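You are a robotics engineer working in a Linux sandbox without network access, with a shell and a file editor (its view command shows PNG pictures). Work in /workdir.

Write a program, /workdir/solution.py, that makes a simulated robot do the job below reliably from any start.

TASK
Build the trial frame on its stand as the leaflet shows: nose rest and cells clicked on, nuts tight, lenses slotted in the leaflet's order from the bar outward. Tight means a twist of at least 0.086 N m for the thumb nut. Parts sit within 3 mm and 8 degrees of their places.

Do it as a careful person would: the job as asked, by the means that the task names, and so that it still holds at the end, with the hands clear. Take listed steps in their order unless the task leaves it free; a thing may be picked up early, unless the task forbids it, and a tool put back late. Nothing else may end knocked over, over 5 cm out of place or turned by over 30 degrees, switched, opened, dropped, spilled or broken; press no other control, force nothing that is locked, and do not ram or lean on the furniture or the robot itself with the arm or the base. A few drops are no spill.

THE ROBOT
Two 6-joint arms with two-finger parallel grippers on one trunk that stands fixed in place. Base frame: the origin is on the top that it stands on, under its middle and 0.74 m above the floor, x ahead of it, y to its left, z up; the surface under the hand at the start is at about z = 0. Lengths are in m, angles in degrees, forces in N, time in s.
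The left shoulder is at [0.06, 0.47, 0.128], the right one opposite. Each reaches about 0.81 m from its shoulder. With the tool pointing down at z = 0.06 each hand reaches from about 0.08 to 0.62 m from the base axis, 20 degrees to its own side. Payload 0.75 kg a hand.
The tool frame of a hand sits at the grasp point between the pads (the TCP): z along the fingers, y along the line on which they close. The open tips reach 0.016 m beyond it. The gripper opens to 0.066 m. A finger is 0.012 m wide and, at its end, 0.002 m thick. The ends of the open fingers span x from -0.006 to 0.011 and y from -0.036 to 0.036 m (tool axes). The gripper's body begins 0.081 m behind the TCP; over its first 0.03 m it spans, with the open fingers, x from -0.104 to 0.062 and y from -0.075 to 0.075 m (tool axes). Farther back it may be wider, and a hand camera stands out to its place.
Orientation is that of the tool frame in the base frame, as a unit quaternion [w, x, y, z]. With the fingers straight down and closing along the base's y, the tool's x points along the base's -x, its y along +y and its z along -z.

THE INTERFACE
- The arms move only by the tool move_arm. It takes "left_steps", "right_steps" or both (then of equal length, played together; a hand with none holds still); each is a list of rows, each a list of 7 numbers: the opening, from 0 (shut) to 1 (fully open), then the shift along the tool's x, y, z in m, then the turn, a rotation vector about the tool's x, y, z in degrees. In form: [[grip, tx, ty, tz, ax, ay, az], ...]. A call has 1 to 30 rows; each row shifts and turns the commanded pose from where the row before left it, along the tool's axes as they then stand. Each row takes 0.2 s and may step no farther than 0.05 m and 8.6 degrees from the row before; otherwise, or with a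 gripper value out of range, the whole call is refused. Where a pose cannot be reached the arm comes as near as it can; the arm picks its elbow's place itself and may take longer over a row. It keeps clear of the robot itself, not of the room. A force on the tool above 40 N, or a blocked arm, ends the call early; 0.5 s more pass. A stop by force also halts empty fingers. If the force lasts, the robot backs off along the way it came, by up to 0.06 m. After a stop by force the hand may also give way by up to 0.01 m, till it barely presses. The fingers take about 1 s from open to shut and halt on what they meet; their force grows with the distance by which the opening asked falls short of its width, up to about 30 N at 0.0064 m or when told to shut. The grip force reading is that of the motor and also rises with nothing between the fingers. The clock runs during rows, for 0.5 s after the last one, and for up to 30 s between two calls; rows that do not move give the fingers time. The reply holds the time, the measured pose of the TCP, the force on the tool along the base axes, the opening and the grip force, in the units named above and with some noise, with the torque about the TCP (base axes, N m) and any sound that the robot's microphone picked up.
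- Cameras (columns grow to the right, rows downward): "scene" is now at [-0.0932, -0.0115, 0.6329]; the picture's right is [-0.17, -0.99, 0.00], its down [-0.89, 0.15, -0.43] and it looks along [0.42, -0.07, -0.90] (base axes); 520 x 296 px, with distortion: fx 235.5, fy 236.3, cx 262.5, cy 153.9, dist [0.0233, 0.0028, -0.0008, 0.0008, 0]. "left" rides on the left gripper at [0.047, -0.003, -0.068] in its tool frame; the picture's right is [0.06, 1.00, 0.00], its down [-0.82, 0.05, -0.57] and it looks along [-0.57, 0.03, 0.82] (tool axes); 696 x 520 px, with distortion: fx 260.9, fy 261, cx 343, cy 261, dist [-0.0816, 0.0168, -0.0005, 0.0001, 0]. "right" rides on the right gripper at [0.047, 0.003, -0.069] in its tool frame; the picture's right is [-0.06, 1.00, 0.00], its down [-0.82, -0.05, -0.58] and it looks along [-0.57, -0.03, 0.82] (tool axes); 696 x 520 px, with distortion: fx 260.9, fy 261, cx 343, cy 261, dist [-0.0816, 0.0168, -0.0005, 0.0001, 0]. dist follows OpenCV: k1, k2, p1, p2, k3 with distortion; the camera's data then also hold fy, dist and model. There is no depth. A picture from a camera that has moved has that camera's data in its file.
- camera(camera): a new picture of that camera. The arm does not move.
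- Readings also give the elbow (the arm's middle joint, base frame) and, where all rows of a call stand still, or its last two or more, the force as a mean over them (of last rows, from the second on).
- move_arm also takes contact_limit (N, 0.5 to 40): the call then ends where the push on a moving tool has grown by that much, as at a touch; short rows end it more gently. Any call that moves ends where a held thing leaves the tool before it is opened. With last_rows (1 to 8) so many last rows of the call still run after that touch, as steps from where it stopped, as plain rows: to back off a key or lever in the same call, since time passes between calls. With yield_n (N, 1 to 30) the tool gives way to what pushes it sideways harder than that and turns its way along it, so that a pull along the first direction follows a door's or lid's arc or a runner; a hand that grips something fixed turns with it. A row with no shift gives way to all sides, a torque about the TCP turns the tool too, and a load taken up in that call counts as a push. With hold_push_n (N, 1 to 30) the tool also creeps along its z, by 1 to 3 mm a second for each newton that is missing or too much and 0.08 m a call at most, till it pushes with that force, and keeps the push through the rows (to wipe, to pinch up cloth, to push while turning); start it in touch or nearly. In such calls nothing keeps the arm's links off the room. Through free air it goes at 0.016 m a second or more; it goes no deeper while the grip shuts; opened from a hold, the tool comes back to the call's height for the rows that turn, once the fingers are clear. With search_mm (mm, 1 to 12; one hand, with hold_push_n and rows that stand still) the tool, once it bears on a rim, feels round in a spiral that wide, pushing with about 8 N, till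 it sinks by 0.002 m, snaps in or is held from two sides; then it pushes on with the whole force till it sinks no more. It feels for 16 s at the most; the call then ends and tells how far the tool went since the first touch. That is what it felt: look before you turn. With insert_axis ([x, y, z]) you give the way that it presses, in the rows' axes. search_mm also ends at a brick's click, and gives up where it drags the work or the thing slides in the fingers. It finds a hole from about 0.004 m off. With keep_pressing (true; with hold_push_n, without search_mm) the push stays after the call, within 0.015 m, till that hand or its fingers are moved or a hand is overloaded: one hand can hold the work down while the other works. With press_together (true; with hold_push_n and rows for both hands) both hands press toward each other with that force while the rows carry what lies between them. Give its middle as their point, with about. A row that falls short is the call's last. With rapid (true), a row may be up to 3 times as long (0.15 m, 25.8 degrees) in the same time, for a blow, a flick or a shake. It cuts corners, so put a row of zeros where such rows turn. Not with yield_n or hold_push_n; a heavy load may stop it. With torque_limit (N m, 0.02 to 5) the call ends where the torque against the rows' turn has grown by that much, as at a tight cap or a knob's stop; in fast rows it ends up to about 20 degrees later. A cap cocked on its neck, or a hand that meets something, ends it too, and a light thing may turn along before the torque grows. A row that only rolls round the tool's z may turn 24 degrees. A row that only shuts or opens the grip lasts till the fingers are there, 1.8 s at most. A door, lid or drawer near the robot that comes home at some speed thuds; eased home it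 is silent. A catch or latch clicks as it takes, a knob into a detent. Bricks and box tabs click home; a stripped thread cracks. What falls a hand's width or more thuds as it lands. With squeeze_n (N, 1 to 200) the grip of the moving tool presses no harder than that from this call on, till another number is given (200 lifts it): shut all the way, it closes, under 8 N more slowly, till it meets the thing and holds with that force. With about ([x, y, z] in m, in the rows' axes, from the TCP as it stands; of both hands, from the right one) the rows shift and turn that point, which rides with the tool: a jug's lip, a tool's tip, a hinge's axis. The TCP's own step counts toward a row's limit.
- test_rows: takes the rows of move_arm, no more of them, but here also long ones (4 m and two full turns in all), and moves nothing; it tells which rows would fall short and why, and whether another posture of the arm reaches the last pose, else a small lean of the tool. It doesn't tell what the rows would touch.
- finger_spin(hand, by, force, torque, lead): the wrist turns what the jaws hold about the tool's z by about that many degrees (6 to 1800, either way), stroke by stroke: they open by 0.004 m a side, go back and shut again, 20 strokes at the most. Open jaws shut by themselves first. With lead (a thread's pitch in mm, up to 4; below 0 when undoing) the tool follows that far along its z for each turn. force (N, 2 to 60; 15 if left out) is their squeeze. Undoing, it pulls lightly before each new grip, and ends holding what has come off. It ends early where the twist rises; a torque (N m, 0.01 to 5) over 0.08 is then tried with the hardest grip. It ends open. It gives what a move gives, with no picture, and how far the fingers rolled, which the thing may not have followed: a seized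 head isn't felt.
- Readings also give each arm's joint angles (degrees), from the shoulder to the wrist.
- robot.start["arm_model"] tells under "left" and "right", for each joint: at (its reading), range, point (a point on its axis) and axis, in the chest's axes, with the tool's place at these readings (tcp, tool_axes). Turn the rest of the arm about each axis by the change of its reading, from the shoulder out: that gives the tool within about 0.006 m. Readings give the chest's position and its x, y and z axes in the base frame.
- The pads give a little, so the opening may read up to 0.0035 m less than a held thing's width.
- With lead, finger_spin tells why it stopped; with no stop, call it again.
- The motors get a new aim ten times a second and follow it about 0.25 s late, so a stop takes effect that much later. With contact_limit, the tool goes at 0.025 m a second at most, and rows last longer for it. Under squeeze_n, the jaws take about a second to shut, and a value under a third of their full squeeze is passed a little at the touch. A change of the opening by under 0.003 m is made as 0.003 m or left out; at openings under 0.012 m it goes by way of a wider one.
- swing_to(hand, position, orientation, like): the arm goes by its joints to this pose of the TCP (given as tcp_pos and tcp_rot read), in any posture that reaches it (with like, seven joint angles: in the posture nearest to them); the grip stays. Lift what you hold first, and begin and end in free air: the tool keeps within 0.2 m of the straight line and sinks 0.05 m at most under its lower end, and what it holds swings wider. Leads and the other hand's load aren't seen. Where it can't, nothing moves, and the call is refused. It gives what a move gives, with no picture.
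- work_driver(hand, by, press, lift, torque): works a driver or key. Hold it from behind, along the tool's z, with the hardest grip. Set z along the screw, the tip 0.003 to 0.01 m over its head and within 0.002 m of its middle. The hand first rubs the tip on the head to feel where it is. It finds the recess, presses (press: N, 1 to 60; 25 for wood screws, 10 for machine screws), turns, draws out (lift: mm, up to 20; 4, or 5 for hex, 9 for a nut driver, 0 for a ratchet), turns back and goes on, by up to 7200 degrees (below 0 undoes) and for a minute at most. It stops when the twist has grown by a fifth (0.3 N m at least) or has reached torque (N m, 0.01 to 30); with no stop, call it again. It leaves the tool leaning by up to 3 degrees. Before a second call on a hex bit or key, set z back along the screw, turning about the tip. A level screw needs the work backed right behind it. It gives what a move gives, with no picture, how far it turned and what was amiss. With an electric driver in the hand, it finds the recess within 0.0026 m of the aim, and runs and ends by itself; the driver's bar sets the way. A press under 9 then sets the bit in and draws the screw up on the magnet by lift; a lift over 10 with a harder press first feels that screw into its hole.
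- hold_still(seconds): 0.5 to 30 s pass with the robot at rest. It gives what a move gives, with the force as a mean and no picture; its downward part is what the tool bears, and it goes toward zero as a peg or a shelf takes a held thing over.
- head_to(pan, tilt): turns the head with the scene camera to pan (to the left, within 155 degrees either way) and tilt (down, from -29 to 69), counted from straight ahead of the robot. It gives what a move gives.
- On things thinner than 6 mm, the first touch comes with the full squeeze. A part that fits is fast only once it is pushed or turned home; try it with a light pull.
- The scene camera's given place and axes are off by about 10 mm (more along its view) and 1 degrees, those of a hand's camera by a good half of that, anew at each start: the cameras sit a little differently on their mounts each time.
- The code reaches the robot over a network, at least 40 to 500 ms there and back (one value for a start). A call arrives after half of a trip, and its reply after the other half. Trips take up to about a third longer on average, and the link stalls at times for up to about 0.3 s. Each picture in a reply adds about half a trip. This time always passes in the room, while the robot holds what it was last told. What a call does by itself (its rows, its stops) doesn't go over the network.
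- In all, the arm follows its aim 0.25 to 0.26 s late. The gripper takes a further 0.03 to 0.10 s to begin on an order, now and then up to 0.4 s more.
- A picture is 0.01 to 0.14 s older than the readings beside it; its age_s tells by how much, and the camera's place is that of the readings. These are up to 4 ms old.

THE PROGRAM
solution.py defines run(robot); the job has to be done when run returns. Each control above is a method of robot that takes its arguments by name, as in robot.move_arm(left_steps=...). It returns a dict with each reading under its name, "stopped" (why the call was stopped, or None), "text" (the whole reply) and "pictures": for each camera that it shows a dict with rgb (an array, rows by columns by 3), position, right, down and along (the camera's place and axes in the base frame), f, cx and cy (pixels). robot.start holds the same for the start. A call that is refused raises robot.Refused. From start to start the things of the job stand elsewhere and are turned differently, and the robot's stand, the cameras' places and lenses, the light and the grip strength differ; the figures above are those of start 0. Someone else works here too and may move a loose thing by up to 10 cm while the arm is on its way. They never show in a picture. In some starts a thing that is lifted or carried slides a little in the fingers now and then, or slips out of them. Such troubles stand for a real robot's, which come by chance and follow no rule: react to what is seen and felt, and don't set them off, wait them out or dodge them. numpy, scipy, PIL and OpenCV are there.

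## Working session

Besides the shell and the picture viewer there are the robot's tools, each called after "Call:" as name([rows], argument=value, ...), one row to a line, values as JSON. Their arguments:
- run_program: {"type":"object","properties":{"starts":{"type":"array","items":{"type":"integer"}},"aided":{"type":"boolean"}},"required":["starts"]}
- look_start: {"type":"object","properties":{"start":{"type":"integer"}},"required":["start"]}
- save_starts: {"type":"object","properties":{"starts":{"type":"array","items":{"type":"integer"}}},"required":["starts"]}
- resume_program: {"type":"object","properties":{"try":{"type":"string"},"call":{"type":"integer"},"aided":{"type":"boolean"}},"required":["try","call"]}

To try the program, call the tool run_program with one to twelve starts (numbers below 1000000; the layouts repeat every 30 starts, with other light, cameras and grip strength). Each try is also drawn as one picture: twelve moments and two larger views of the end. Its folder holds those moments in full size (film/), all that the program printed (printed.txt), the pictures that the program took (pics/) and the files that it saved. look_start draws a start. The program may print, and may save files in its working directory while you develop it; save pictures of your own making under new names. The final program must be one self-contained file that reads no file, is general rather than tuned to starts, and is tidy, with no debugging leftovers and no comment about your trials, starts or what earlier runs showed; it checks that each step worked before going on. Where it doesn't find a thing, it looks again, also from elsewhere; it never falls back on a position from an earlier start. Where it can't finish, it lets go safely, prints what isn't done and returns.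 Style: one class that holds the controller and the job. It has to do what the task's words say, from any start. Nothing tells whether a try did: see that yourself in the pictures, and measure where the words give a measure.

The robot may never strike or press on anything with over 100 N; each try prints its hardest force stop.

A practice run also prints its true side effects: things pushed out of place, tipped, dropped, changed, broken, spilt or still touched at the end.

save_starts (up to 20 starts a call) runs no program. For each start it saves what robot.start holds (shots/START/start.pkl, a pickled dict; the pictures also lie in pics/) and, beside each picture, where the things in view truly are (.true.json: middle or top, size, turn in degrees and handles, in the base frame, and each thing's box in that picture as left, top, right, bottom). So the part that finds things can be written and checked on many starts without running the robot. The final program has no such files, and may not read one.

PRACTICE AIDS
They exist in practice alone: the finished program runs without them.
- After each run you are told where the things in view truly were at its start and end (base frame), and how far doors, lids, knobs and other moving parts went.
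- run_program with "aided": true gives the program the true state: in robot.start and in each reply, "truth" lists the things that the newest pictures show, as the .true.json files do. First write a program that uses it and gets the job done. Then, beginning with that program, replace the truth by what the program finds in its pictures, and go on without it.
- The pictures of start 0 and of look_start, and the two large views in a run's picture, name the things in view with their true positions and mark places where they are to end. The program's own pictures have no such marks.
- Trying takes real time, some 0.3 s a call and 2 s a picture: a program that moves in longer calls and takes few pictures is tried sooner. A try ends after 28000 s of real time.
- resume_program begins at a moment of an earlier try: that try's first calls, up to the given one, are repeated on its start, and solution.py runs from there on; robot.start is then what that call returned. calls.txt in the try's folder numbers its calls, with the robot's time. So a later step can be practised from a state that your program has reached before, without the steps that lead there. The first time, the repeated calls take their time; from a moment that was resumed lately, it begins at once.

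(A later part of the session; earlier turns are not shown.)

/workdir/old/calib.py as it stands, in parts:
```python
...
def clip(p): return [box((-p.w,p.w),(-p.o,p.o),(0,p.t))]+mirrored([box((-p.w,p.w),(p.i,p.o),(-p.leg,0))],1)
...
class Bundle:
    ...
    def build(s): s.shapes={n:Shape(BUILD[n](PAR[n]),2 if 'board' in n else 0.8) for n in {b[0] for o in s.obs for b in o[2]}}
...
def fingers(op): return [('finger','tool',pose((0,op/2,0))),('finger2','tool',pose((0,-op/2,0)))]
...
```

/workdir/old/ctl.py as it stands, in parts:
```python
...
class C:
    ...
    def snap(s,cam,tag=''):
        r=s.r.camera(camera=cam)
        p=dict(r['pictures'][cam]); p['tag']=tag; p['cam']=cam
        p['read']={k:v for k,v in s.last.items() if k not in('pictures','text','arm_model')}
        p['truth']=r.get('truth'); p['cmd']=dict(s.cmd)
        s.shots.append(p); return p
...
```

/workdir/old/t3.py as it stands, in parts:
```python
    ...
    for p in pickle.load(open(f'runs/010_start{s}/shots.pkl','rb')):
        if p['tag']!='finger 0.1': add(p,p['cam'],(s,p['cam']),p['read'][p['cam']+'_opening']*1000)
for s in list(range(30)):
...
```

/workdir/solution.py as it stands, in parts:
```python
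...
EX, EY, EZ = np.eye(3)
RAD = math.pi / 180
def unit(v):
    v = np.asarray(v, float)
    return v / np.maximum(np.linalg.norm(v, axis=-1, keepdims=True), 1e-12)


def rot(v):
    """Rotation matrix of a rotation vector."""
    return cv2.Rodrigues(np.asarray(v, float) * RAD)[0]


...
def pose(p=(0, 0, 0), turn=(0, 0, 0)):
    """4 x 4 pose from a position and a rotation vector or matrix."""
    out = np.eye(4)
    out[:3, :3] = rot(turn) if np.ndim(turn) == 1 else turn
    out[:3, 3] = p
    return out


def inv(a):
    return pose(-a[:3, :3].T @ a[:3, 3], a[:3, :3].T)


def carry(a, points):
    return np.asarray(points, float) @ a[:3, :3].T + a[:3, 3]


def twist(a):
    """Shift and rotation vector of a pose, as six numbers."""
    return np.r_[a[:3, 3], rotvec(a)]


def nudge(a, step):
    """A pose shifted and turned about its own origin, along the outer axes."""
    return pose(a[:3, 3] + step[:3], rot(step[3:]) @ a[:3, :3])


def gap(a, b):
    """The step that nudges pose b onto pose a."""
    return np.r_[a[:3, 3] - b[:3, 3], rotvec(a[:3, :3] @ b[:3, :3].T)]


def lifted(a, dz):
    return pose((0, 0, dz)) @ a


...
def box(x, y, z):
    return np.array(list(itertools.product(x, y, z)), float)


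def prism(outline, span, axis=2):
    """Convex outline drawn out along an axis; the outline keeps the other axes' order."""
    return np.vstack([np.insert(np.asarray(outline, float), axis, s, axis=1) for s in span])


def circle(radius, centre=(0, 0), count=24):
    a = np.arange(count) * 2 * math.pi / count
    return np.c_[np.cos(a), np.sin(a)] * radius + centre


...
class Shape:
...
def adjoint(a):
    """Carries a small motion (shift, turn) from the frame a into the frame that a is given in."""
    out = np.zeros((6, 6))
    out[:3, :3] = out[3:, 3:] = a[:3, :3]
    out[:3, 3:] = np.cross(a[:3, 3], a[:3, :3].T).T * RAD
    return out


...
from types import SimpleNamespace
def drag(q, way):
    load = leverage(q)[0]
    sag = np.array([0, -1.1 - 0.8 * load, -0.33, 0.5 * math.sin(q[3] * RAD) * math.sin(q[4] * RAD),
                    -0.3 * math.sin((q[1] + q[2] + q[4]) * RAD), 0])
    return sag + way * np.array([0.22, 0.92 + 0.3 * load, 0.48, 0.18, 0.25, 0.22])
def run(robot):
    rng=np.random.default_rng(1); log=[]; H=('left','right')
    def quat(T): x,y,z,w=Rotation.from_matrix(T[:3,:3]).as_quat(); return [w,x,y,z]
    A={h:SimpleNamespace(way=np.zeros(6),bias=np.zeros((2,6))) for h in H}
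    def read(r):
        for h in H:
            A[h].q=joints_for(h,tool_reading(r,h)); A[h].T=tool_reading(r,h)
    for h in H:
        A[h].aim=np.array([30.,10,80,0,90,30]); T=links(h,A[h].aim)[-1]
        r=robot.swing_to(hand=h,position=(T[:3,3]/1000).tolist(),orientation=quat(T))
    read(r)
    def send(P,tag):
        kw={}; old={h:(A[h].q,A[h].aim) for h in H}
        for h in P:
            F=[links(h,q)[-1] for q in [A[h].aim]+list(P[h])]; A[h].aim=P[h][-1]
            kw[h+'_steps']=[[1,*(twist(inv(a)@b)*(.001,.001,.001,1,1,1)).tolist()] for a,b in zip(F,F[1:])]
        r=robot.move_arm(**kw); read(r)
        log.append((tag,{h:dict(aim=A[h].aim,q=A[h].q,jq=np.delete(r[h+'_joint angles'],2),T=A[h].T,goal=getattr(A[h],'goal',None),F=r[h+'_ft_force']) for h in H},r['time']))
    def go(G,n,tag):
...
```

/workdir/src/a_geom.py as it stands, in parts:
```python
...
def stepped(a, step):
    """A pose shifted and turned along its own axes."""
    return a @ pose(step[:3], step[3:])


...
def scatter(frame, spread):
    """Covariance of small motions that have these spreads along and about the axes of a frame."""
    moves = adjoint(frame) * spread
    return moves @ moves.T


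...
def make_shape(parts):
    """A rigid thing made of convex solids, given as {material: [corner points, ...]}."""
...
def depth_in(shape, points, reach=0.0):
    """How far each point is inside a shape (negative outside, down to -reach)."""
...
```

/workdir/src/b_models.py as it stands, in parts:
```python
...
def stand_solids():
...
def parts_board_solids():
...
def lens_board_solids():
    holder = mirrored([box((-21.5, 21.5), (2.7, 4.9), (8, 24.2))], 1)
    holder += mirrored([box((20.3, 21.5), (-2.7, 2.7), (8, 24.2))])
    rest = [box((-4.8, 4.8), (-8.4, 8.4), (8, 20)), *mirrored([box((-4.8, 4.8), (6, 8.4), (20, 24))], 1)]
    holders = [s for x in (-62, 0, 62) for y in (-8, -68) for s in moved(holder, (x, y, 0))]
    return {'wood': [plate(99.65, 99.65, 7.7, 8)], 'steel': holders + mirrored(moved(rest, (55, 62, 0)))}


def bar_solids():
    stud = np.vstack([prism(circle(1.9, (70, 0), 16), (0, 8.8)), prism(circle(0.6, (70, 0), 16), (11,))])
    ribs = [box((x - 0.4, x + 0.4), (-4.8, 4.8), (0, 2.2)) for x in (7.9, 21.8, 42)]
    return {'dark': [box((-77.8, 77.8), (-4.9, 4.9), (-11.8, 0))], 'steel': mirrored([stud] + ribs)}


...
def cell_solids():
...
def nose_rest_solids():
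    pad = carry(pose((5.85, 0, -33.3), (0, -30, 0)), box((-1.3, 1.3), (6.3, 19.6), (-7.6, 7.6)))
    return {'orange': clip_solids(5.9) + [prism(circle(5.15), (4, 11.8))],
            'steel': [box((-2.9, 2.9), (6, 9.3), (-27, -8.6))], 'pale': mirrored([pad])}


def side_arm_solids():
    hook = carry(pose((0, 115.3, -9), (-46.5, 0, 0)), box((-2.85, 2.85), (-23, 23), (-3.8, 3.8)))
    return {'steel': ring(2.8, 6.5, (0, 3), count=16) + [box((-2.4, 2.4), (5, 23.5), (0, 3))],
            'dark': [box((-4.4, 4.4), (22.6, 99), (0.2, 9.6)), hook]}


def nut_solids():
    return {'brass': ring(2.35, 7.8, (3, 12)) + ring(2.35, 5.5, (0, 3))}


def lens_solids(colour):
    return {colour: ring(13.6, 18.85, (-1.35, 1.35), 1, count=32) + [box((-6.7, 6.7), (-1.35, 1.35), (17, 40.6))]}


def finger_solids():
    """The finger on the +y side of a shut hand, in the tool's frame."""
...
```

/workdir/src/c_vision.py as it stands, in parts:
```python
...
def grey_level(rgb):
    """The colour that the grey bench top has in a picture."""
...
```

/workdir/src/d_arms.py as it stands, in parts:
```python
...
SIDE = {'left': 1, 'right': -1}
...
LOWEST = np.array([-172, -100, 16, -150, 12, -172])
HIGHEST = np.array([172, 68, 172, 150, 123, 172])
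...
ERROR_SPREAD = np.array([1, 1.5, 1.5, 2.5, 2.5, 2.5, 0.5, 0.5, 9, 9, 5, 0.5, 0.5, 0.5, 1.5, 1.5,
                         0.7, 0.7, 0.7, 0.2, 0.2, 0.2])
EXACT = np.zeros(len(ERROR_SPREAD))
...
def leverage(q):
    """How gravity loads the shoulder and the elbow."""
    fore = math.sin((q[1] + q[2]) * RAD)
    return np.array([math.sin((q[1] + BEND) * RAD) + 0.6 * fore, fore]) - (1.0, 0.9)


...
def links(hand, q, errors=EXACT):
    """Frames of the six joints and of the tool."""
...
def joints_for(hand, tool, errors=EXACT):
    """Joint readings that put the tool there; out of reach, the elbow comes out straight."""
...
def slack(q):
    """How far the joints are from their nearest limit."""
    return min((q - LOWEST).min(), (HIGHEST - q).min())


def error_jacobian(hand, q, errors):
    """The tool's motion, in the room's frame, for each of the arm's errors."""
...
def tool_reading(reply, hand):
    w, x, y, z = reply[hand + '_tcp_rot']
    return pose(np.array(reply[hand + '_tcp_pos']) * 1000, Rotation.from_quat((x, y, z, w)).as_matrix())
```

```bash
cd /workdir && python - <<'E'
import pickle,glob,numpy as np
S=pickle.load(open(glob.glob('/workdir/runs/009*')[0]+'/shots.pkl','rb'))
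for s in S:
    if 'finger' in s['tag']: print(s['tag'],s['read'][s['cam']+'_opening'],s['read'][s['cam']+'_grip_force'],end='; ')
print(); print(S[3]['position'],S[3]['right'],S[3]['along'],S[3]['age_s'])
st=pickle.load(open('/workdir/shots/0/start.pkl','rb')); print([ (j['range']) for j in st['arm_model']['left']['joints']] if 'joints' in st['arm_model']['left'] else st['arm_model']['left'])
E
cat >> src/d_arms.py <<'E'


def drag(q, way):
    """By how much each joint's aim has to lead it, against gravity and against friction along its way."""
    load = leverage(q)[0]
    sag = np.array([0, -1.1 - 0.8 * load, -0.33, 0.5 * math.sin(q[3] * RAD) * math.sin(q[4] * RAD),
                    -0.3 * math.sin((q[1] + q[2] + q[4]) * RAD), 0])
    return sag + way * np.array([0.22, 0.92 + 0.3 * load, 0.48, 0.18, 0.25, 0.22])


def between(a, b, share):
    return nudge(a, gap(b, a) * share)


def pointing(direction, side):
    """Axes with z along a direction and x as nearly as may be toward a side."""
    z = unit(direction)
    y = unit(np.cross(z, side))
    return np.c_[np.cross(y, z), y, z]


FINGERS = finger_solids()
# For keeping clear of things: a finger as plain wedges, and the rail, wrist, bracket and camera of a hand.
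FINGER = make_shape({'dark': [
    np.vstack([box((-2, 8.5), (0, 1.9), (16,)), box((-21.5, 19.5), (0, 22), (-35.5,))]),
    box((-27, 27), (0, 26), (-81, -35.5))]})
PALM = make_shape({'dark': [
    box((-22, 22), (-75, 75), (-103, -81)), prism(circle(38, count=8), (-235, -101)),
    box((-104, -20), (-24, 24), (-135, -81)), box((20, 62), (-16, 16), (-110, -62))]})
PALM_CLOUD = PALM.cloud[np.unique((PALM.cloud / 9).round(), axis=0, return_index=True)[1]]
FINGER_CLOUD = FINGER.cloud[np.unique((FINGER.cloud / 3).round(), axis=0, return_index=True)[1]]


def both_fingers(points, opening):
    points = points + (0, opening / 2, 0)
    return [points, points * (1, -1, 1)]


def hand_cloud(opening):
    return np.vstack([PALM_CLOUD, *both_fingers(FINGER_CLOUD, opening)])


def hand_hull(opening):
    return np.vstack([PALM.hull, *both_fingers(FINGER.hull, opening)])


def hand_clearance(points, narrow, wide, reach=6.0):
    """How far points (in the tool's frame) stay from a hand whose opening goes from narrow to wide.

    The palm is given 4 mm more room than the fingers.
    """
    if len(points) == 0:
        return reach
    folded, y = points.copy(), np.abs(points[:, 1])
    folded[:, 1] = np.minimum(y - narrow / 2, np.maximum(y - wide / 2, 1.0))
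    return -max(depth_in(FINGER, folded, reach).max(), depth_in(PALM, points, reach + 4).max() + 4)
E
cat > src/e_things.py <<'E'


# ---------------------------------------------------------------------------
# The job, as the leaflet shows it.
# ---------------------------------------------------------------------------

SHAPES = {'stand': make_shape(stand_solids()), 'parts board': make_shape(parts_board_solids()),
          'lens board': make_shape(lens_board_solids()), 'bar': make_shape(bar_solids()),
          'nose rest': make_shape(nose_rest_solids()), 'cell': make_shape(cell_solids()),
          'side arm': make_shape(side_arm_solids()), 'nut': make_shape(nut_solids())}
# Material and half size of the three flat things that the parts stand on.
PLATES = {'stand': ('teal', (91.7, 79.7)), 'parts board': ('wood', (99.65, 99.65)),
          'lens board': ('wood', (99.65, 99.65))}
PLATE_TOP = 8
# Lenses from the bar outward, for the cells on the left and on the right as seen from the front.
LENS_ORDER = {-1: ('red', 'yellow', 'green'), 1: ('black', 'blue', 'white')}
LENS_HOMES = {'blue': (-62, -8), 'red': (0, -8), 'white': (62, -8),
              'black': (-62, -68), 'green': (0, -68), 'yellow': (62, -68)}
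SHAPES.update({colour + ' lens': make_shape(lens_solids(colour)) for colour in LENS_HOMES})
# Where the parts are kept: the board and the poses on it.
HOMES = {'bar': ('lens board', [pose((0, 62, 32))]), 'nose rest': ('parts board', [pose((66, -72, 54.3))]),
         'cell': ('parts board', [pose((55, 12, 70)), pose((55, 78, 70))]),
         'side arm': ('parts board', [pose((-42, -65, 43)), pose((-80, -65, 43))]), 'nut': ('parts board', [])}
HOMES.update({colour + ' lens': ('lens board', [pose((x - 1.1, y, 27.3), (0, -3.9, 0))])
              for colour, (x, y) in LENS_HOMES.items()})
# The directions of each kind of part that can point up when it lies loose.
RESTS = {'bar': [EZ, EY], 'nut': [EZ, -EZ, EY], 'lens': [EY],
         'nose rest': [(0, -0.94, -0.35), (0, 0.9, 0.44), (-0.99, 0, -0.11), (0.99, 0, -0.11)],
         'cell': [EY, (0, 0.85, -0.53), (0, -0.96, 0.28), EZ, (0.91, 0.05, -0.4), (-0.91, 0.05, -0.4)],
         'side arm': [(0, 0.21, 0.98), EX, -EX, -EZ]}
E
cat > src/f_control.py <<'E'


class Setback(Exception):
    """A step did not go as planned."""


class FrameBuilder:
    """Builds the trial frame with two arms and their hand cameras."""

    def __init__(self, robot):
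        self.robot = robot
        self.cov = np.zeros((0, 0))
        self.things, self.fixtures = [], np.zeros((0, 3))
        self.arms = [self.add_arm(hand) for hand in SIDE]
        self.take_readings(robot.start)
        self.stand, self.parts_board, self.lens_board = self.plates = [self.add_thing(name, name) for name in PLATES]

    # -- What is known: one filter over the arms' errors and the poses of all things -------------

    def add_unknowns(self, spread):
        count = len(self.cov)
        self.cov = np.pad(self.cov, (0, len(spread)))
        self.cov[count:, count:] = np.diag(np.square(spread))
        return slice(count, count + len(spread))

    def add_arm(self, hand):
        picture = self.robot.start['pictures'][hand]
        tool = tool_reading(self.robot.start, hand)
        mount = inv(tool) @ camera_reading(picture)
        arm = SimpleNamespace(name=hand, kind='arm', parent=None, errors=EXACT.copy(), load=None, grip=1.0,
                              at=self.add_unknowns(ERROR_SPREAD), q=joints_for(hand, tool), aim=None,
                              way=np.zeros(6), bias=np.zeros((2, 6)), mount=mount, white=grey_level(picture['rgb']))
        arm.camera = SimpleNamespace(name=hand + ' camera', kind='camera', parent=arm, local=mount,
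                                     at=self.add_unknowns((5, 4, 7, 0.4, 0.4, 0.4)))
        return arm

    def add_thing(self, name, model):
        thing = SimpleNamespace(name=name, model=model, kind='lens' if model.endswith(' lens') else model,
                                shape=SHAPES[model], parent=None, local=None, at=self.add_unknowns(np.zeros(6)),
                                state='unseen', usual=0.0)
        self.things.append(thing)
        return thing

    def other(self, arm):
        return self.arms[arm is self.arms[0]]

    def place_of(self, node):
        """The pose in the room of an arm's tool, a camera or a thing."""
        if node is None:
            return np.eye(4)
        if node.kind == 'arm':
            return links(node.name, node.q, node.errors)[-1]
        return self.place_of(node.parent) @ node.local

    def motion_of(self, node):
        """How a node moves in the room with each of the filter's unknowns."""
        out = np.zeros((6, len(self.cov)))
        while node is not None:
            out[:, node.at] = (error_jacobian(node.name, node.q, node.errors) if node.kind == 'arm'
                               else adjoint(self.place_of(node)))
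            node = node.parent
        return out

    def relative_motion(self, thing, node):
        """The same for a thing as seen from a node, along the thing's own axes."""
        return adjoint(inv(self.place_of(thing))) @ (self.motion_of(thing) - self.motion_of(node))

    def put(self, thing, parent, place, state):
        """Forget where a thing was and take it to be about there."""
        thing.parent, thing.local, thing.state = parent, inv(self.place_of(parent)) @ place, state
        self.cov[thing.at] = self.cov[:, thing.at] = 0

    def attach(self, thing, parent, state):
        """From now on the thing moves with another parent."""
        change = np.eye(len(self.cov))
        change[thing.at] = self.relative_motion(thing, parent)
        thing.local = inv(self.place_of(parent)) @ self.place_of(thing)
        thing.parent, thing.state, self.cov = parent, state, change @ self.cov @ change.T

    def doubt(self, thing, spread):
        """Covariance for spreads about a thing's middle: along the axes of the tool that holds it, or the room's."""
        place = self.place_of(thing)
        axes = thing.local[:3, :3].T if thing.state == 'held' else place[:3, :3].T
        return scatter(pose(thing.shape.middle, axes), spread)

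    def loosen(self, thing, spread):
        self.cov[thing.at, thing.at] += self.doubt(thing, spread)

    def fuse(self, thing, camera, fit, floor):
        """Update the filter with a pose that was fitted from its own prediction."""
        wanted = inv(self.place_of(camera)) @ fit.place
        miss = lambda: twist(inv(self.place_of(thing)) @ self.place_of(camera) @ wanted)
        jacobian = self.relative_motion(thing, camera)
        spread = self.cov @ jacobian.T
        prior = jacobian @ spread + 1e-6 * np.eye(6)
        blunt = np.linalg.inv(np.eye(6) + fit.information @ floor)
        information = blunt @ fit.information
        gain = np.linalg.inv(np.eye(6) + information @ prior)
        x = miss()
        left_over = x - prior @ gain @ blunt @ (fit.information @ x + np.linalg.solve(prior, x))
        for _ in range(2):
            step = spread @ np.linalg.solve(prior, miss() - left_over)
            for arm in self.arms:
                arm.errors = arm.errors + step[arm.at]
            for node in [arm.camera for arm in self.arms] + self.things:
                if node.local is not None:
                    node.local = stepped(node.local, step[node.at])
        self.cov = self.cov - spread @ gain @ information @ spread.T
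        self.cov = (self.cov + self.cov.T) / 2

    def set_joints(self, arm, q):
        """Take new joint readings; the tool's own small error fades as the posture changes."""
        kept = math.exp(-np.linalg.norm(q - arm.q) / 60)
        tool = np.arange(arm.at.stop - 6, arm.at.stop)
        arm.q, arm.errors = q, np.r_[arm.errors[:-6], arm.errors[-6:] * kept]
        self.cov[tool] *= kept
        self.cov[:, tool] *= kept
        self.cov[tool, tool] += (1 - kept ** 2 + 0.002) * ERROR_SPREAD[-6:] ** 2

    def take_readings(self, reply):
        for arm in self.arms:
            self.set_joints(arm, joints_for(arm.name, tool_reading(reply, arm.name)))
            arm.opening = reply[arm.name + '_opening'] * 1000
            arm.force = np.array(reply[arm.name + '_ft_force'])
        return reply

    # -- Moving ----------------------------------------------------------------------------------

    def call(self, control, **arguments):
        try:
            return self.take_readings(getattr(self.robot, control)(**arguments))
        except self.robot.Refused as refusal:
            raise Setback(f'{control} was refused: {refusal}') from refusal

    def lead(self, arm, q):
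        """The aim that brings the joints to q."""
        return q + drag(q, arm.way) + arm.bias[(arm.way > 0) * 1, range(6)]

    def anchor(self, arm):
        """Set the commanded pose anew, which rows can only change but not tell."""
        aim = self.lead(arm, arm.q)
        tool = links(arm.name, aim)[-1]
        x, y, z, w = Rotation.from_matrix(tool[:3, :3]).as_quat()
        self.call('swing_to', hand=arm.name, position=(tool[:3, 3] / 1000).tolist(), orientation=[w, x, y, z],
                  like=np.insert(aim, 2, 0).tolist())
        arm.aim, arm.sure = aim, True

    def send(self, arm, aims, **options):
        """Play joint aims as rows; gives the reason if the arm was stopped."""
        frames = [links(arm.name, arm.aim)[-1]]
        for aim in aims:
            start, end = frames[-1], links(arm.name, aim)[-1]
            step = gap(end, start)
            count = 1 + int(max(np.linalg.norm(step[:3]) / 49, np.linalg.norm(step[3:]) / 8.5))
            frames += [between(start, end, (k + 1) / count) for k in range(count)]
        for first in range(0, len(frames) - 1, 30):
            part = frames[first:first + 31]
            rows = [[arm.grip, *(twist(inv(a) @ b) / (1000, 1000, 1000, 1, 1, 1)).tolist()]
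                    for a, b in zip(part, part[1:])]
            reply = self.call('move_arm', **{arm.name + '_steps': rows}, **options)
            if reply['stopped']:
                arm.aim, arm.sure = arm.q, False
                return reply['stopped']
        arm.aim = aims[-1]
        return None

    def move(self, arm, path, pace=32.0, learn=True, **options):
        """Take the joints along a path, at most pace millimetres a row, easing in and out."""
        path = np.array([arm.q, *path])
        tools = [links(arm.name, q)[-1] for q in path]
        steps = np.array([gap(b, a) for a, b in zip(tools, tools[1:])])
        cost = np.max([np.linalg.norm(steps[:, :3], axis=1), np.linalg.norm(steps[:, 3:], axis=1) * 4.2,
                       np.abs(np.diff(path, axis=0)).max(1) * 3], 0)
        done = np.r_[0, np.cumsum(cost + 1e-6)]
        count = int(done[-1] / pace + min(2.9, 1 + done[-1] / 8))
        speed = np.minimum(1, np.minimum(np.arange(1, count + 1) / 2, np.arange(count, 0, -1) / 4))
        marks = np.cumsum(speed) / speed.sum() * done[-1]
        aims, last, stride = [], arm.q, np.zeros(6)
        for q in np.array([np.interp(marks, done, joint) for joint in path.T]).T:
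            way = np.where(np.abs(q - last) > 0.02, np.sign(q - last), arm.way)
            stride = np.where(way == arm.way, stride, 0) + np.abs(q - last)
            arm.way, last = way, q
            aims.append(self.lead(arm, q))
        stopped = self.send(arm, aims, **options)
        if learn and not stopped:
            miss = (arm.aim - self.lead(arm, arm.q)) * (stride > 0.6)
            if np.abs(miss).max() > 1.2:
                arm.sure = False
            else:
                forward = (arm.way > 0) * 1
                arm.bias[forward, range(6)] += 0.3 * miss
                arm.bias[1 - forward, range(6)] += 0.15 * miss
        return stopped

    def line_to(self, arm, tool):
        """The joint path that takes the tool straight to a pose."""
        start = self.place_of(arm)
        count = 1 + int(np.linalg.norm(gap(tool, start) * (1, 1, 1, 2, 2, 2)) / 8)
        return [np.clip(joints_for(arm.name, between(start, tool, (k + 1) / count), arm.errors), LOWEST, HIGHEST)
                for k in range(count)]

    def aside(self, arm, tool, points, along):
        """How far points that ride with the tool are beside their places, across a direction."""
        miss = carry(tool, points) - carry(self.place_of(arm), points)
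        return miss - np.outer(miss @ along, along)

    def trim(self, arm, tool, points, along, within):
        """Bring points that ride with the tool in line with their places, by the wrist alone.

        Its short levers make it finer than the arm. Each joint backs off first, as a short step would stick.
        """
        for _ in range(4):
            miss = self.aside(arm, tool, points, along)
            if np.linalg.norm(miss, axis=1).max() < within:
                break
            here = carry(self.place_of(arm), points)
            moves = [carry(links(arm.name, arm.q + 0.1 * joint, arm.errors)[-1], points) - here
                     for joint in np.eye(6)[3:]]
            slope = np.array([10 * (m - np.outer(m @ along, along)).ravel() for m in moves]).T
            turn = np.linalg.solve(slope.T @ slope + 0.02 * np.eye(3), slope.T @ miss.ravel())
            useful = np.linalg.norm(slope, axis=0) * np.abs(turn) > 0.3 * within * math.sqrt(len(points))
            goal = arm.q + np.r_[0, 0, 0, turn * useful]
            active = np.r_[False, False, False, useful]
            way = np.where(active, np.sign(goal - arm.q), arm.way)
            back = goal - way * 0.7
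            arm.way = -way
            aims = [np.where(active & (np.abs(goal - arm.q) < 0.7), self.lead(arm, back), arm.aim)] * 2
            arm.way = way
            aims += [np.where(active, self.lead(arm, goal - way * short), arm.aim) for short in (0.25, 0)]
            self.send(arm, aims)
            arm.bias[(way > 0) * 1, range(6)] += 0.5 * (goal - arm.q) * active
        return np.linalg.norm(self.aside(arm, tool, points, along), axis=1).max()
E
python - <<'E'
s=open('/workdir/src/d_arms.py').read()
s=s.replace('''def drag(q, way):''','''def camera_reading(picture):
    axes = np.array([picture['right'], picture['down'], picture['along']], float).T
    return pose(np.array(picture['position']) * 1000, Rotation.from_matrix(axes).as_matrix())


def drag(q, way):''')
open('/workdir/src/d_arms.py','w').write(s)
E
cat > build.sh <<'E'
#!/bin/bash
# build.sh [extra dev files]: concatenates the sources into solution.py
cd /workdir; cat src/[a-z]_*.py "$@" > solution.py; python -c "import ast;ast.parse(open('solution.py').read())"; wc -l solution.py
E
chmod +x build.sh
cat > x_trim.py <<'E'

import pickle
def run(robot):
    B=FrameBuilder(robot); rng=np.random.default_rng(int(robot.start['left_tcp_pos'][0]*1e4)); log=[]
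    for a in B.arms: B.anchor(a)
    B.move(B.arms[1],[np.array([10.,-20,100,0,90,10])]); a=B.arms[0]; P=np.array([[30,0,20.],[-30,0,20]])
    for i in range(14):
        while True:
            yaw=rng.uniform(-180,180); T=pose((rng.uniform(230,340),rng.uniform(-60,90),150),rot((0,0,yaw))@rot((0,rng.choice([0,0,15,-15,30,-30]),0))@np.diag([-1.,1,-1]))
            if slack(joints_for('left',T))>5 and slack(joints_for('left',lifted(T,25)))>5: break
        rec=lambda tag:log.append((i,tag,B.aside(a,T,P,EZ),B.place_of(a)[2,3]-T[2,3],a.q.copy(),a.force))
        B.move(a,[joints_for('left',lifted(T,25))]); B.move(a,B.line_to(a,T),8); rec('arrive')
        t=B.last=robot; n=[0]; send=B.send
        def counted(*x,**k):
            r=send(*x,**k); rec('trim'); return r
        B.send=counted; B.trim(a,T,P,EZ,0.4); B.send=send; rec('trimmed')
        for k in range(3):
            if i%2: B.move(a,B.line_to(a,lifted(B.place_of(a),-4)),3,learn=False); rec('line%d'%k)
            else:
                aim=a.aim.copy(); aim[1]+=0.45; B.send(a,[(a.aim+aim)/2,aim]); rec('shoulder%d'%k)
    pickle.dump(log,open('log.pkl','wb'))
E
./build.sh x_trim.py
```

```text
finger 1 0.066 0.1; finger 0.7 0.0459 0.0; finger 0.4 0.0261 0.0; finger 0.15 0.0099 0.1; finger 0 0.0 23.0; finger 1 0.066 0.1; finger 1 0.066 0.1; finger 0.7 0.0459 0.3; finger 0.4 0.0261 0.1; finger 0.15 0.0099 0.0; finger 0 0.0 22.9; finger 1 0.066 0.1; 
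[ 0.3373 -0.1347  0.148 ] [-0.0241  0.9997 -0.0117] [ 0.5629  0.0039 -0.8265] 0.124
{'at': [51.51, 15.11, 0.0, 71.85, 0.11, 93.8, 51.38], 'range': [[-175.0, 175.0], [-104.0, 70.0], [0.0, 0.0], [2.0, 178.0], [-175.0, 175.0], [-105.0, 126.0], [-175.0, 175.0]], 'point': [[0.06, 0.47, -0.048], [0.06, 0.47, 0.0], [0.06, 0.47, 0.0], [0.1444, 0.3638, 0.2741], [0.2687, 0.2075, 0.2848], [0.3309, 0.1293, 0.2901], [0.3299, 0.1302, 0.1854]], 'axis': [[0.0, 0.0, -1.0], [0.7827, 0.6223, 0.0], [0.0, 0.0, 0.0], [0.7827, 0.6223, 0.0], [-0.6215, 0.7816, -0.0532], [0.7828, 0.6223, -0.002], [0.0097, -0.009, 0.9999]], 'slides': [False, False, False, False, False, False, False], 'tcp': [0.329, 0.1311, 0.0904], 'tool_axes': [[-1.0, 0.0016, 0.0089], [0.0017, 1.0, 0.009], [-0.0089, 0.009, -0.9999]]}
956 solution.py
```

Call:
run_program(starts=[2,5,8])

```text
start 2: the program ran to its end; ended at 235 s after 127 calls; force stops 0; side effects: none; picture: runs/013_start2/film.png
truly, at the start (base frame, m): trial frame stand middle [0.344, 0.017, 0.041], turned 77.0 degrees; bridge bar middle [0.379, -0.24, 0.032], turned -96.0 degrees; side arm middle [0.3, 0.327, 0.033], turned -86.0 degrees; side arm middle [0.303, 0.289, 0.033], turned -86.0 degrees; minus sphere lens middle [0.31, -0.231, 0.038], turned -96.0 degrees; plus sphere lens middle [0.256, -0.163, 0.038], turned -96.0 degrees; minus cylinder lens middle [0.244, -0.287, 0.038], turned -96.0 degrees; plus cylinder lens middle [0.316, -0.169, 0.038], turned -96.0 degrees; filter lens middle [0.25, -0.225, 0.038], turned -96.0 degrees; prism lens middle [0.303, -0.293, 0.038], turned -96.0 degrees; nose rest middle [0.225, 0.214, 0.016], turned -176.0 degrees; lens cell middle [0.379, 0.198, 0.042], turned -86.0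 degrees; thumb nut middle [0.374, 0.248, 0.014], turned 131.0 degrees; lens cell middle [0.313, 0.193, 0.042], turned -86.0 degrees; thumb nut middle [0.317, 0.254, 0.014], turned 43.0 degrees; trial lens board middle [0.317, -0.234, 0.012], turned -96.0 degrees
truly, at the end (base frame, m): trial frame stand middle [0.344, 0.017, 0.041], turned 77.0 degrees; bridge bar middle [0.379, -0.24, 0.032], turned -96.0 degrees; side arm middle [0.3, 0.327, 0.033], turned -86.0 degrees; side arm middle [0.303, 0.289, 0.033], turned -86.0 degrees; minus sphere lens middle [0.31, -0.231, 0.038], turned -96.0 degrees; plus sphere lens middle [0.256, -0.163, 0.038], turned -96.0 degrees; minus cylinder lens middle [0.244, -0.287, 0.038], turned -96.0 degrees; plus cylinder lens middle [0.316, -0.169, 0.038], turned -96.0 degrees; filter lens middle [0.25, -0.225, 0.038], turned -96.0 degrees; prism lens middle [0.303, -0.293, 0.038], turned -96.0 degrees; nose rest middle [0.225, 0.214, 0.016], turned -176.0 degrees; lens cell middle [0.379, 0.198, 0.042], turned -86.0 degrees; thumb nut middle [0.374, 0.248, 0.014], turned 131.0 degrees; lens cell middle [0.313, 0.193, 0.042], turned -86.0 degrees; thumb nut middle [0.317, 0.254, 0.014], turned 43.0 degrees; frame parts board middle [0.308, 0.248, 0.035], turned -86.0 degrees

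start 5: the program ran to its end; ended at 223 s after 127 calls; force stops 0; side effects: none; picture: runs/013_start5/film.png
truly, at the start (base frame, m): trial frame stand middle [0.257, 0.024, 0.041], turned -172.0 degrees; bridge bar middle [0.381, -0.223, 0.032], turned -99.0 degrees; side arm middle [0.321, 0.333, 0.033], turned -90.0 degrees; side arm middle [0.321, 0.295, 0.033], turned -90.0 degrees; minus sphere lens middle [0.312, -0.21, 0.038], turned -99.0 degrees; plus sphere lens middle [0.263, -0.139, 0.038], turned -99.0 degrees; minus cylinder lens middle [0.243, -0.261, 0.038], turned -99.0 degrees; plus cylinder lens middle [0.322, -0.148, 0.038], turned -99.0 degrees; filter lens middle [0.253, -0.2, 0.038], turned -99.0 degrees; prism lens middle [0.302, -0.271, 0.038], turned -99.0 degrees; nose rest middle [0.215, 0.214, 0.012], turned -163.0 degrees; lens cell middle [0.389, 0.198, 0.042], turned -90.0 degrees; thumb nut middle [0.276, 0.142, 0.007], turned 0.0 degrees; lens cell middle [0.323, 0.198, 0.042], turned -90.0 degrees; thumb nut middle [0.254, 0.243, 0.014], turned -76.0 degrees; trial lens board middle [0.32, -0.213, 0.012], turned -99.0 degrees
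truly, at the end (base frame, m): trial frame stand middle [0.257, 0.024, 0.041], turned -172.0 degrees; bridge bar middle [0.381, -0.223, 0.032], turned -99.0 degrees; side arm middle [0.321, 0.333, 0.033], turned -90.0 degrees; side arm middle [0.321, 0.295, 0.033], turned -90.0 degrees; minus sphere lens middle [0.312, -0.21, 0.038], turned -99.0 degrees; plus sphere lens middle [0.263, -0.139, 0.038], turned -99.0 degrees; minus cylinder lens middle [0.243, -0.261, 0.038], turned -99.0 degrees; plus cylinder lens middle [0.322, -0.148, 0.038], turned -99.0 degrees; filter lens middle [0.253, -0.2, 0.038], turned -99.0 degrees; prism lens middle [0.302, -0.271, 0.038], turned -99.0 degrees; nose rest middle [0.215, 0.214, 0.012], turned -163.0 degrees; lens cell middle [0.389, 0.198, 0.042], turned -90.0 degrees; thumb nut middle [0.276, 0.142, 0.007], turned 0.0 degrees; lens cell middle [0.323, 0.198, 0.042], turned -90.0 degrees; thumb nut middle [0.254, 0.243, 0.014], turned -76.0 degrees; frame parts board middle [0.322, 0.253, 0.035], turned -90.0 degrees

start 8: the program ran to its end; ended at 202 s after 120 calls; force stops 0; side effects: none; picture: runs/013_start8/film.png
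truly, at the start (base frame, m): trial frame stand middle [0.236, 0.029, 0.041], turned 174.0 degrees; bridge bar middle [0.38, -0.212, 0.032], turned -84.0 degrees; side arm middle [0.288, 0.328, 0.033], turned -81.0 degrees; side arm middle [0.294, 0.29, 0.033], turned -81.0 degrees; minus sphere lens middle [0.31, -0.217, 0.038], turned -84.0 degrees; plus sphere lens middle [0.244, -0.162, 0.038], turned -84.0 degrees; minus cylinder lens middle [0.257, -0.285, 0.038], turned -84.0 degrees; plus cylinder lens middle [0.304, -0.156, 0.038], turned -84.0 degrees; filter lens middle [0.25, -0.223, 0.038], turned -84.0 degrees; prism lens middle [0.316, -0.279, 0.038], turned -84.0 degrees; nose rest middle [0.224, 0.2, 0.016], turned 82.0 degrees; lens cell middle [0.38, 0.159, 0.028], turned -3.0 degrees; thumb nut middle [0.337, 0.258, 0.014], turned 23.0 degrees; lens cell middle [0.312, 0.195, 0.042], turned -81.0 degrees; thumb nut middle [0.303, 0.254, 0.014], turned -26.0 degrees; trial lens board middle [0.318, -0.219, 0.012], turned -84.0 degrees
truly, at the end (base frame, m): trial frame stand middle [0.236, 0.029, 0.041], turned 174.0 degrees; bridge bar middle [0.38, -0.212, 0.032], turned -84.0 degrees; side arm middle [0.288, 0.328, 0.033], turned -81.0 degrees; side arm middle [0.294, 0.29, 0.033], turned -81.0 degrees; minus sphere lens middle [0.31, -0.217, 0.038], turned -84.0 degrees; plus sphere lens middle [0.244, -0.162, 0.038], turned -84.0 degrees; minus cylinder lens middle [0.257, -0.285, 0.038], turned -84.0 degrees; plus cylinder lens middle [0.304, -0.156, 0.038], turned -84.0 degrees; filter lens middle [0.25, -0.223, 0.038], turned -84.0 degrees; prism lens middle [0.316, -0.279, 0.038], turned -84.0 degrees; nose rest middle [0.224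, 0.2, 0.016], turned 82.0 degrees; lens cell middle [0.38, 0.159, 0.028], turned -3.0 degrees; thumb nut middle [0.337, 0.258, 0.014], turned 23.0 degrees; lens cell middle [0.312, 0.195, 0.042], turned -81.0 degrees; thumb nut middle [0.303, 0.254, 0.014], turned -26.0 degrees; trial lens board middle [0.318, -0.219, 0.012], turned -84.0 degrees
```

```bash
cd /workdir && cat > t1.py <<'E'
import pickle,glob,numpy as np,collections
np.set_printoptions(precision=2,suppress=True,linewidth=200)
D=collections.defaultdict(list)
for f in sorted(glob.glob('runs/013*/log.pkl')):
    L=pickle.load(open(f,'rb'))
    for i in range(14):
        R=[r for r in L if r[0]==i]
        if 'start2' in f: print(i,R[0][4].round(0),' '.join('%s %.1f/%.1f'%(r[1][:5],np.linalg.norm(r[2],axis=1).max(),r[3]) for r in R))
        base=[r for r in R if r[1]=='trimmed'][0]
        D['ntrim'].append(sum(r[1]=='trim' for r in R))
        for r in R:
            if r[1]!='trim': D[r[1]].append(np.linalg.norm(r[2],axis=1).max())
            if r[1][:4] in('line','shou'): D[r[1]+' z'].append(r[3]-base[3]); D[r[1]+' d'].append(np.linalg.norm(r[2]-base[2],axis=1).max())
for k,v in sorted(D.items()): print(k,np.percentile(v,[0,10,50,90,100]))
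E
python t1.py
```

```text
0 [ 57.  49.  33.  29. 110.  72.] arriv 0.8/-3.7 trim 4.1/-3.6 trim 1.7/-4.4 trim 1.3/-3.5 trim 0.5/-4.6 trimm 0.5/-4.6 shoul 0.3/-4.2 shoul 2.1/-1.6 shoul 2.1/-1.5
1 [ 79.  17.  87. -27.  59.  62.] arriv 1.2/0.4 trim 1.5/-2.6 trim 1.0/-1.7 trim 0.8/-2.5 trim 0.7/-2.3 trimm 0.7/-2.3 line0 1.1/-7.2 line1 1.9/-11.0 line2 2.7/-13.9
2 [ 71.  39.  51. -29.  98. -77.] arriv 1.3/0.5 trim 2.4/-0.9 trim 1.6/-1.4 trim 1.5/-1.4 trim 0.7/-1.1 trimm 0.7/-1.1 shoul 1.6/-0.9 shoul 1.8/-2.7 shoul 1.8/-3.7
3 [ 71.  13.  89. -10.  66.  40.] arriv 1.7/0.3 trim 2.6/-1.6 trim 0.8/-2.1 trim 1.2/-3.4 trim 1.0/-3.7 trimm 1.0/-3.7 line0 0.9/-7.8 line1 1.6/-11.2 line2 2.8/-14.3
4 [ 58.  30.  61.   0.  89. -39.] arriv 0.7/0.1 trim 2.1/-3.3 trim 0.9/-3.9 trim 1.1/-4.2 trim 1.3/-4.3 trimm 1.3/-4.3 shoul 1.7/-5.8 shoul 1.7/-10.8 shoul 1.7/-13.7
5 [ 75.  26.  73. -30.  76.  85.] arriv 0.7/-0.2 trim 2.8/-3.3 trim 0.2/-3.9 trimm 0.2/-3.9 line0 1.4/-8.0 line1 2.3/-12.0 line2 2.7/-16.3
6 [ 61.  46.  34.   0. 101. -52.] arriv 1.3/-2.5 trim 3.7/-2.9 trim 1.0/-3.5 trim 1.8/-3.1 trim 0.7/-0.1 trimm 0.7/-0.1 shoul 0.5/1.3 shoul 0.3/-0.2 shoul 0.2/-4.2
7 [ 72.  24.  73. -14.  90. 115.] arriv 1.6/0.4 trim 0.8/-2.3 trim 1.4/-4.5 trim 1.2/-4.4 trim 0.6/-5.0 trimm 0.6/-5.0 line0 1.0/-10.9 line1 2.5/-17.7 line2 3.6/-24.4
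8 [ 58.  44.  39.  14.  92. 113.] arriv 0.4/-2.3 trim 1.2/-2.5 trim 1.4/-0.7 trim 1.0/0.5 trim 0.9/0.9 trimm 0.9/0.9 shoul 0.5/1.3 shoul 1.0/2.2 shoul 0.7/-0.3
9 [ 69.  20.  83.   7.  48. 166.] arriv 1.5/0.2 trim 2.5/-4.8 trim 0.8/-4.4 trim 0.2/-4.4 trimm 0.2/-4.4 line0 1.1/-9.2 line1 1.2/-14.1 line2 1.4/-18.2
10 [ 66.  32.  58.  -0.  90. -40.] arriv 1.6/-0.9 trim 1.1/-1.1 trim 2.2/-1.4 trim 0.9/-1.0 trim 0.5/-0.3 trimm 0.5/-0.3 shoul 0.4/-0.5 shoul 0.3/-0.3 shoul 0.5/-1.5
11 [ 76.  35.  58. -30.  89.  95.] arriv 0.7/-1.8 trim 1.5/-3.3 trim 0.7/-3.3 trim 1.1/-3.5 trim 0.6/-4.7 trimm 0.6/-4.7 line0 0.8/-7.6 line1 1.2/-11.0 line2 1.2/-14.0
12 [ 77.  31.  65. -23. 104. -50.] arriv 0.7/0.1 trim 2.0/-1.5 trim 1.8/-2.0 trim 1.1/-2.8 trim 1.1/-3.1 trimm 1.1/-3.1 shoul 0.9/-4.1 shoul 0.9/-7.3 shoul 1.1/-11.4
13 [  63.   23.   73.    0.   84. -157.] arriv 1.2/0.8 trim 1.6/-1.8 trim 0.6/-2.1 trim 1.2/-2.8 trim 0.1/-3.6 trimm 0.1/-3.6 line0 0.4/-8.4 line1 0.5/-12.3 line2 0.6/-16.2
arrive [0.15 0.54 1.09 1.7  2.86]
line0 [0.15 0.52 1.08 2.2  2.44]
line0 d [0.17 0.33 1.08 1.54 2.43]
line0 z [-7.2 -5.9 -4.6 -2.9 -2.4]
line1 [0.31 0.44 1.78 3.62 4.41]
line1 d [0.29 0.52 1.65 3.1  4.55]
line1 z [-14.5 -11.7  -8.7  -6.6  -6.1]
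line2 [0.37 0.6  2.09 5.1  5.82]
line2 d [0.62 0.83 2.38 4.86 6.08]
line2 z [-20.8 -17.2 -12.6  -9.3  -9.1]
ntrim [0. 2. 4. 4. 4.]
shoulder0 [0.29 0.48 1.35 1.69 2.23]
shoulder0 d [0.14 0.18 0.82 2.07 2.2 ]
shoulder0 z [-3.7 -2.1 -0.3  0.4  1.4]
shoulder1 [0.28 0.39 1.57 2.11 2.9 ]
shoulder1 d [0.32 0.4  1.62 2.09 2.67]
shoulder1 z [-9.5 -6.5 -3.8  0.9  3. ]
shoulder2 [0.17 0.61 1.7  2.23 2.74]
shoulder2 d [0.57 0.63 1.63 2.15 2.64]
shoulder2 z [-13.2 -12.   -7.8  -0.9   3.1]
trimmed [0.12 0.23 0.62 1.33 2.36]
```

```bash
cd /workdir && cat > t1.py <<'E'
import pickle,glob,numpy as np,collections
np.set_printoptions(precision=2,suppress=True,linewidth=200)
L=pickle.load(open('runs/013_start2/log.pkl','rb'))
for i in (0,1,2,4,5,7,10):
    R=[r for r in L if r[0]==i and r[1]!='trimmed']; print(i,R[0][4])
    for a,b in zip(R,R[1:]): print('   ',b[1].ljust(10),b[4]-a[4],b[5])
E
python t1.py; sed -n 1,22p runs/013_start2/calls.txt
```

```text
0 [ 56.71  49.09  33.36  28.66 109.65  71.58]
    trim       [ 0.02 -0.74  1.37 -0.37  0.05 -0.21] [ 1.4 -0.3 -1.5]
    trim       [ 0.    0.17 -0.34 -0.03 -1.25 -0.05] [  6.4 -10.6   0.7]
    trim       [ 0.02 -0.15  0.08 -0.1   0.04 -0.09] [  7.1 -11.2   2.2]
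    trim       [-0.01 -0.26  0.7  -0.17 -0.15 -0.31] [  6.2 -10.3   0.6]
    shoulder0  [ 0.   -0.06  0.06  0.11  0.01  0.14] [ 5.6 -9.   2.6]
    shoulder1  [ 0.05  0.03 -0.56 -0.07  0.84  0.02] [-1.5  3.3 -1.7]
    shoulder2  [ 0.    0.01 -0.03  0.    0.02  0.01] [ 3.2 -3.1  1.2]
1 [ 79.34  16.99  87.27 -27.28  59.42  62.47]
    trim       [ 0.13 -0.04  0.77 -0.66 -0.62  0.94] [ 0.1 -0.4  1.3]
    trim       [-0.03  0.04 -0.05 -0.44 -0.44  0.24] [-1.   0.1  1.5]
    trim       [ 0.02  0.06 -0.08  0.28  0.49  0.04] [0.2 1.1 1.2]
    trim       [-0.05 -0.01  0.07 -0.23 -0.22  0.11] [-0.9  0.2  1.7]
    line0      [ 0.04  0.    0.94 -0.12 -0.97  0.27] [ 0.2 -1.3  2. ]
    line1      [ 0.09  0.1   0.61 -0.21 -0.64  0.64] [ 0.  -2.9  2.4]
    line2      [ 0.14  0.18  0.3  -0.19 -0.36  0.42] [-0.3 -0.8  2.9]
2 [ 70.55  39.28  50.58 -29.17  98.32 -76.55]
    trim       [-0.03 -0.12  0.54 -0.07 -0.18  0.5 ] [ 3.1 -7.5  0.5]
    trim       [-0.   -0.08  0.18  0.16 -0.31  0.08] [ 1.3 -3.5 -0.4]
    trim       [-0.02 -0.01 -0.08  0.34  0.12  0.06] [ 1.2 -0.6 -1.9]
    trim       [ 0.   -0.05 -0.04  0.13 -0.18 -0.11] [-0.5  3.6 -2.5]
    shoulder0  [ 0.   -0.16  0.17  0.05 -0.71  0.04] [ 1.6 -5.2  1.8]
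    shoulder1  [-0.01  0.07  0.22  0.03 -0.24  0.24] [  3.9 -10.    1.4]
    shoulder2  [ 0.02  0.13 -0.03 -0.01  0.07  0.18] [ 2.  -7.4  2.1]
4 [ 58.02  30.28  61.08   0.11  88.62 -38.63]
    trim       [-0.14  0.07  0.53 -0.13  0.   -0.13] [ 1.7 -2.7  3.2]
    trim       [-0.01  0.04  0.05  0.15 -0.58 -0.01] [-0.2  0.1  1.8]
    trim       [ 0.04  0.    0.06  0.36 -0.    0.03] [-0.2  0.8 -0.4]
    trim       [-0.02  0.04 -0.05 -0.06  0.36 -0.01] [-4.4  7.2 -1.5]
    shoulder0  [-0.03  0.28 -0.18 -0.41  0.2  -0.02] [-0.5  1.2  0.5]
    shoulder1  [ 0.03  0.54  0.05 -0.02 -0.01  0.03] [-3.5  5.7 -0.8]
    shoulder2  [ 0.04  0.25  0.13 -0.07 -0.14  0.12] [-2.3  3.9 -0.5]
5 [ 74.97  25.92  73.48 -30.35  76.29  84.52]
    trim       [-0.09  0.17  0.29 -0.01  0.12  0.  ] [-1.2  4.   0.4]
    trim       [-0.03  0.01  0.01  0.31 -0.7  -0.03] [ 0.7 -0.6  1.8]
    line0      [-0.01  0.24  0.47 -0.31 -0.79  0.33] [ 0.9 -2.1  2.4]
    line1      [-0.14  0.14  0.55 -0.09 -0.66  0.24] [-0.2 -1.9  3.2]
    line2      [-0.06  0.11  0.67 -0.11 -0.67  0.46] [-0.7 -2.2  2.7]
7 [ 72.37  24.02  72.57 -13.66  89.74 115.04]
    trim       [-0.    0.34  0.04 -0.21 -0.1   0.22] [ 0.3 -0.5  2.7]
    trim       [ 0.01 -0.07  0.57 -0.24 -0.48  0.04] [0.3 0.  1.7]
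    trim       [ 0.01  0.01 -0.02 -0.12 -0.09  0.03] [-0.8  3.3  0.2]
    trim       [-0.02  0.06 -0.02  0.1  -0.29 -0.02] [-1.1  2.4  1.4]
    line0      [ 0.08  0.04  1.07  0.11 -0.94  0.36] [ 1.4 -3.1  2.2]
    line1      [ 0.08  0.05  1.24  0.   -1.12  0.37] [ 0.8 -1.   2.3]
    line2      [ 0.11  0.11  1.13 -0.01 -1.17  0.41] [0.  2.  0.6]
10 [ 66.04  32.44  57.62  -0.08  89.6  -39.64]
    trim       [-0.09 -0.05  0.11  0.16  0.13 -0.1 ] [  4.9 -10.1   1.3]
    trim       [ 0.   -0.16  0.33  0.24  0.36  0.16] [ 1.3 -3.1 -1.4]
    trim       [-0.01 -0.03 -0.02  0.18 -0.69 -0.08] [ 3.9 -7.7  1.1]
    trim       [ 0.    0.05 -0.22 -0.06  0.42  0.  ] [ 0.9 -2.  -1.9]
    shoulder0  [-0.   -0.11  0.23 -0.03 -0.23 -0.01] [ 1.3 -4.4  0.1]
    shoulder1  [ 0.01  0.12 -0.24 -0.09  0.26  0.01] [ 0.2  0.9 -0.3]
    shoulder2  [-0.02 -0.15  0.48 -0.03 -0.45  0.04] [ 2.6 -5.2  2.2]
1 0.9 s swing_to
2 2.0 s swing_to
3 5.1 s move_arm
4 7.5 s move_arm
5 9.8 s move_arm
6 11.4 s move_arm
7 13.1 s move_arm
8 14.7 s move_arm
9 16.4 s move_arm
10 17.6 s move_arm
11 18.9 s move_arm
12 20.1 s move_arm
13 23.4 s move_arm
14 25.3 s move_arm
15 26.9 s move_arm
16 28.6 s move_arm
17 30.2 s move_arm
18 31.9 s move_arm
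19 33.1 s move_arm
20 34.3 s move_arm
21 35.6 s move_arm
22 40.2 s move_arm
```

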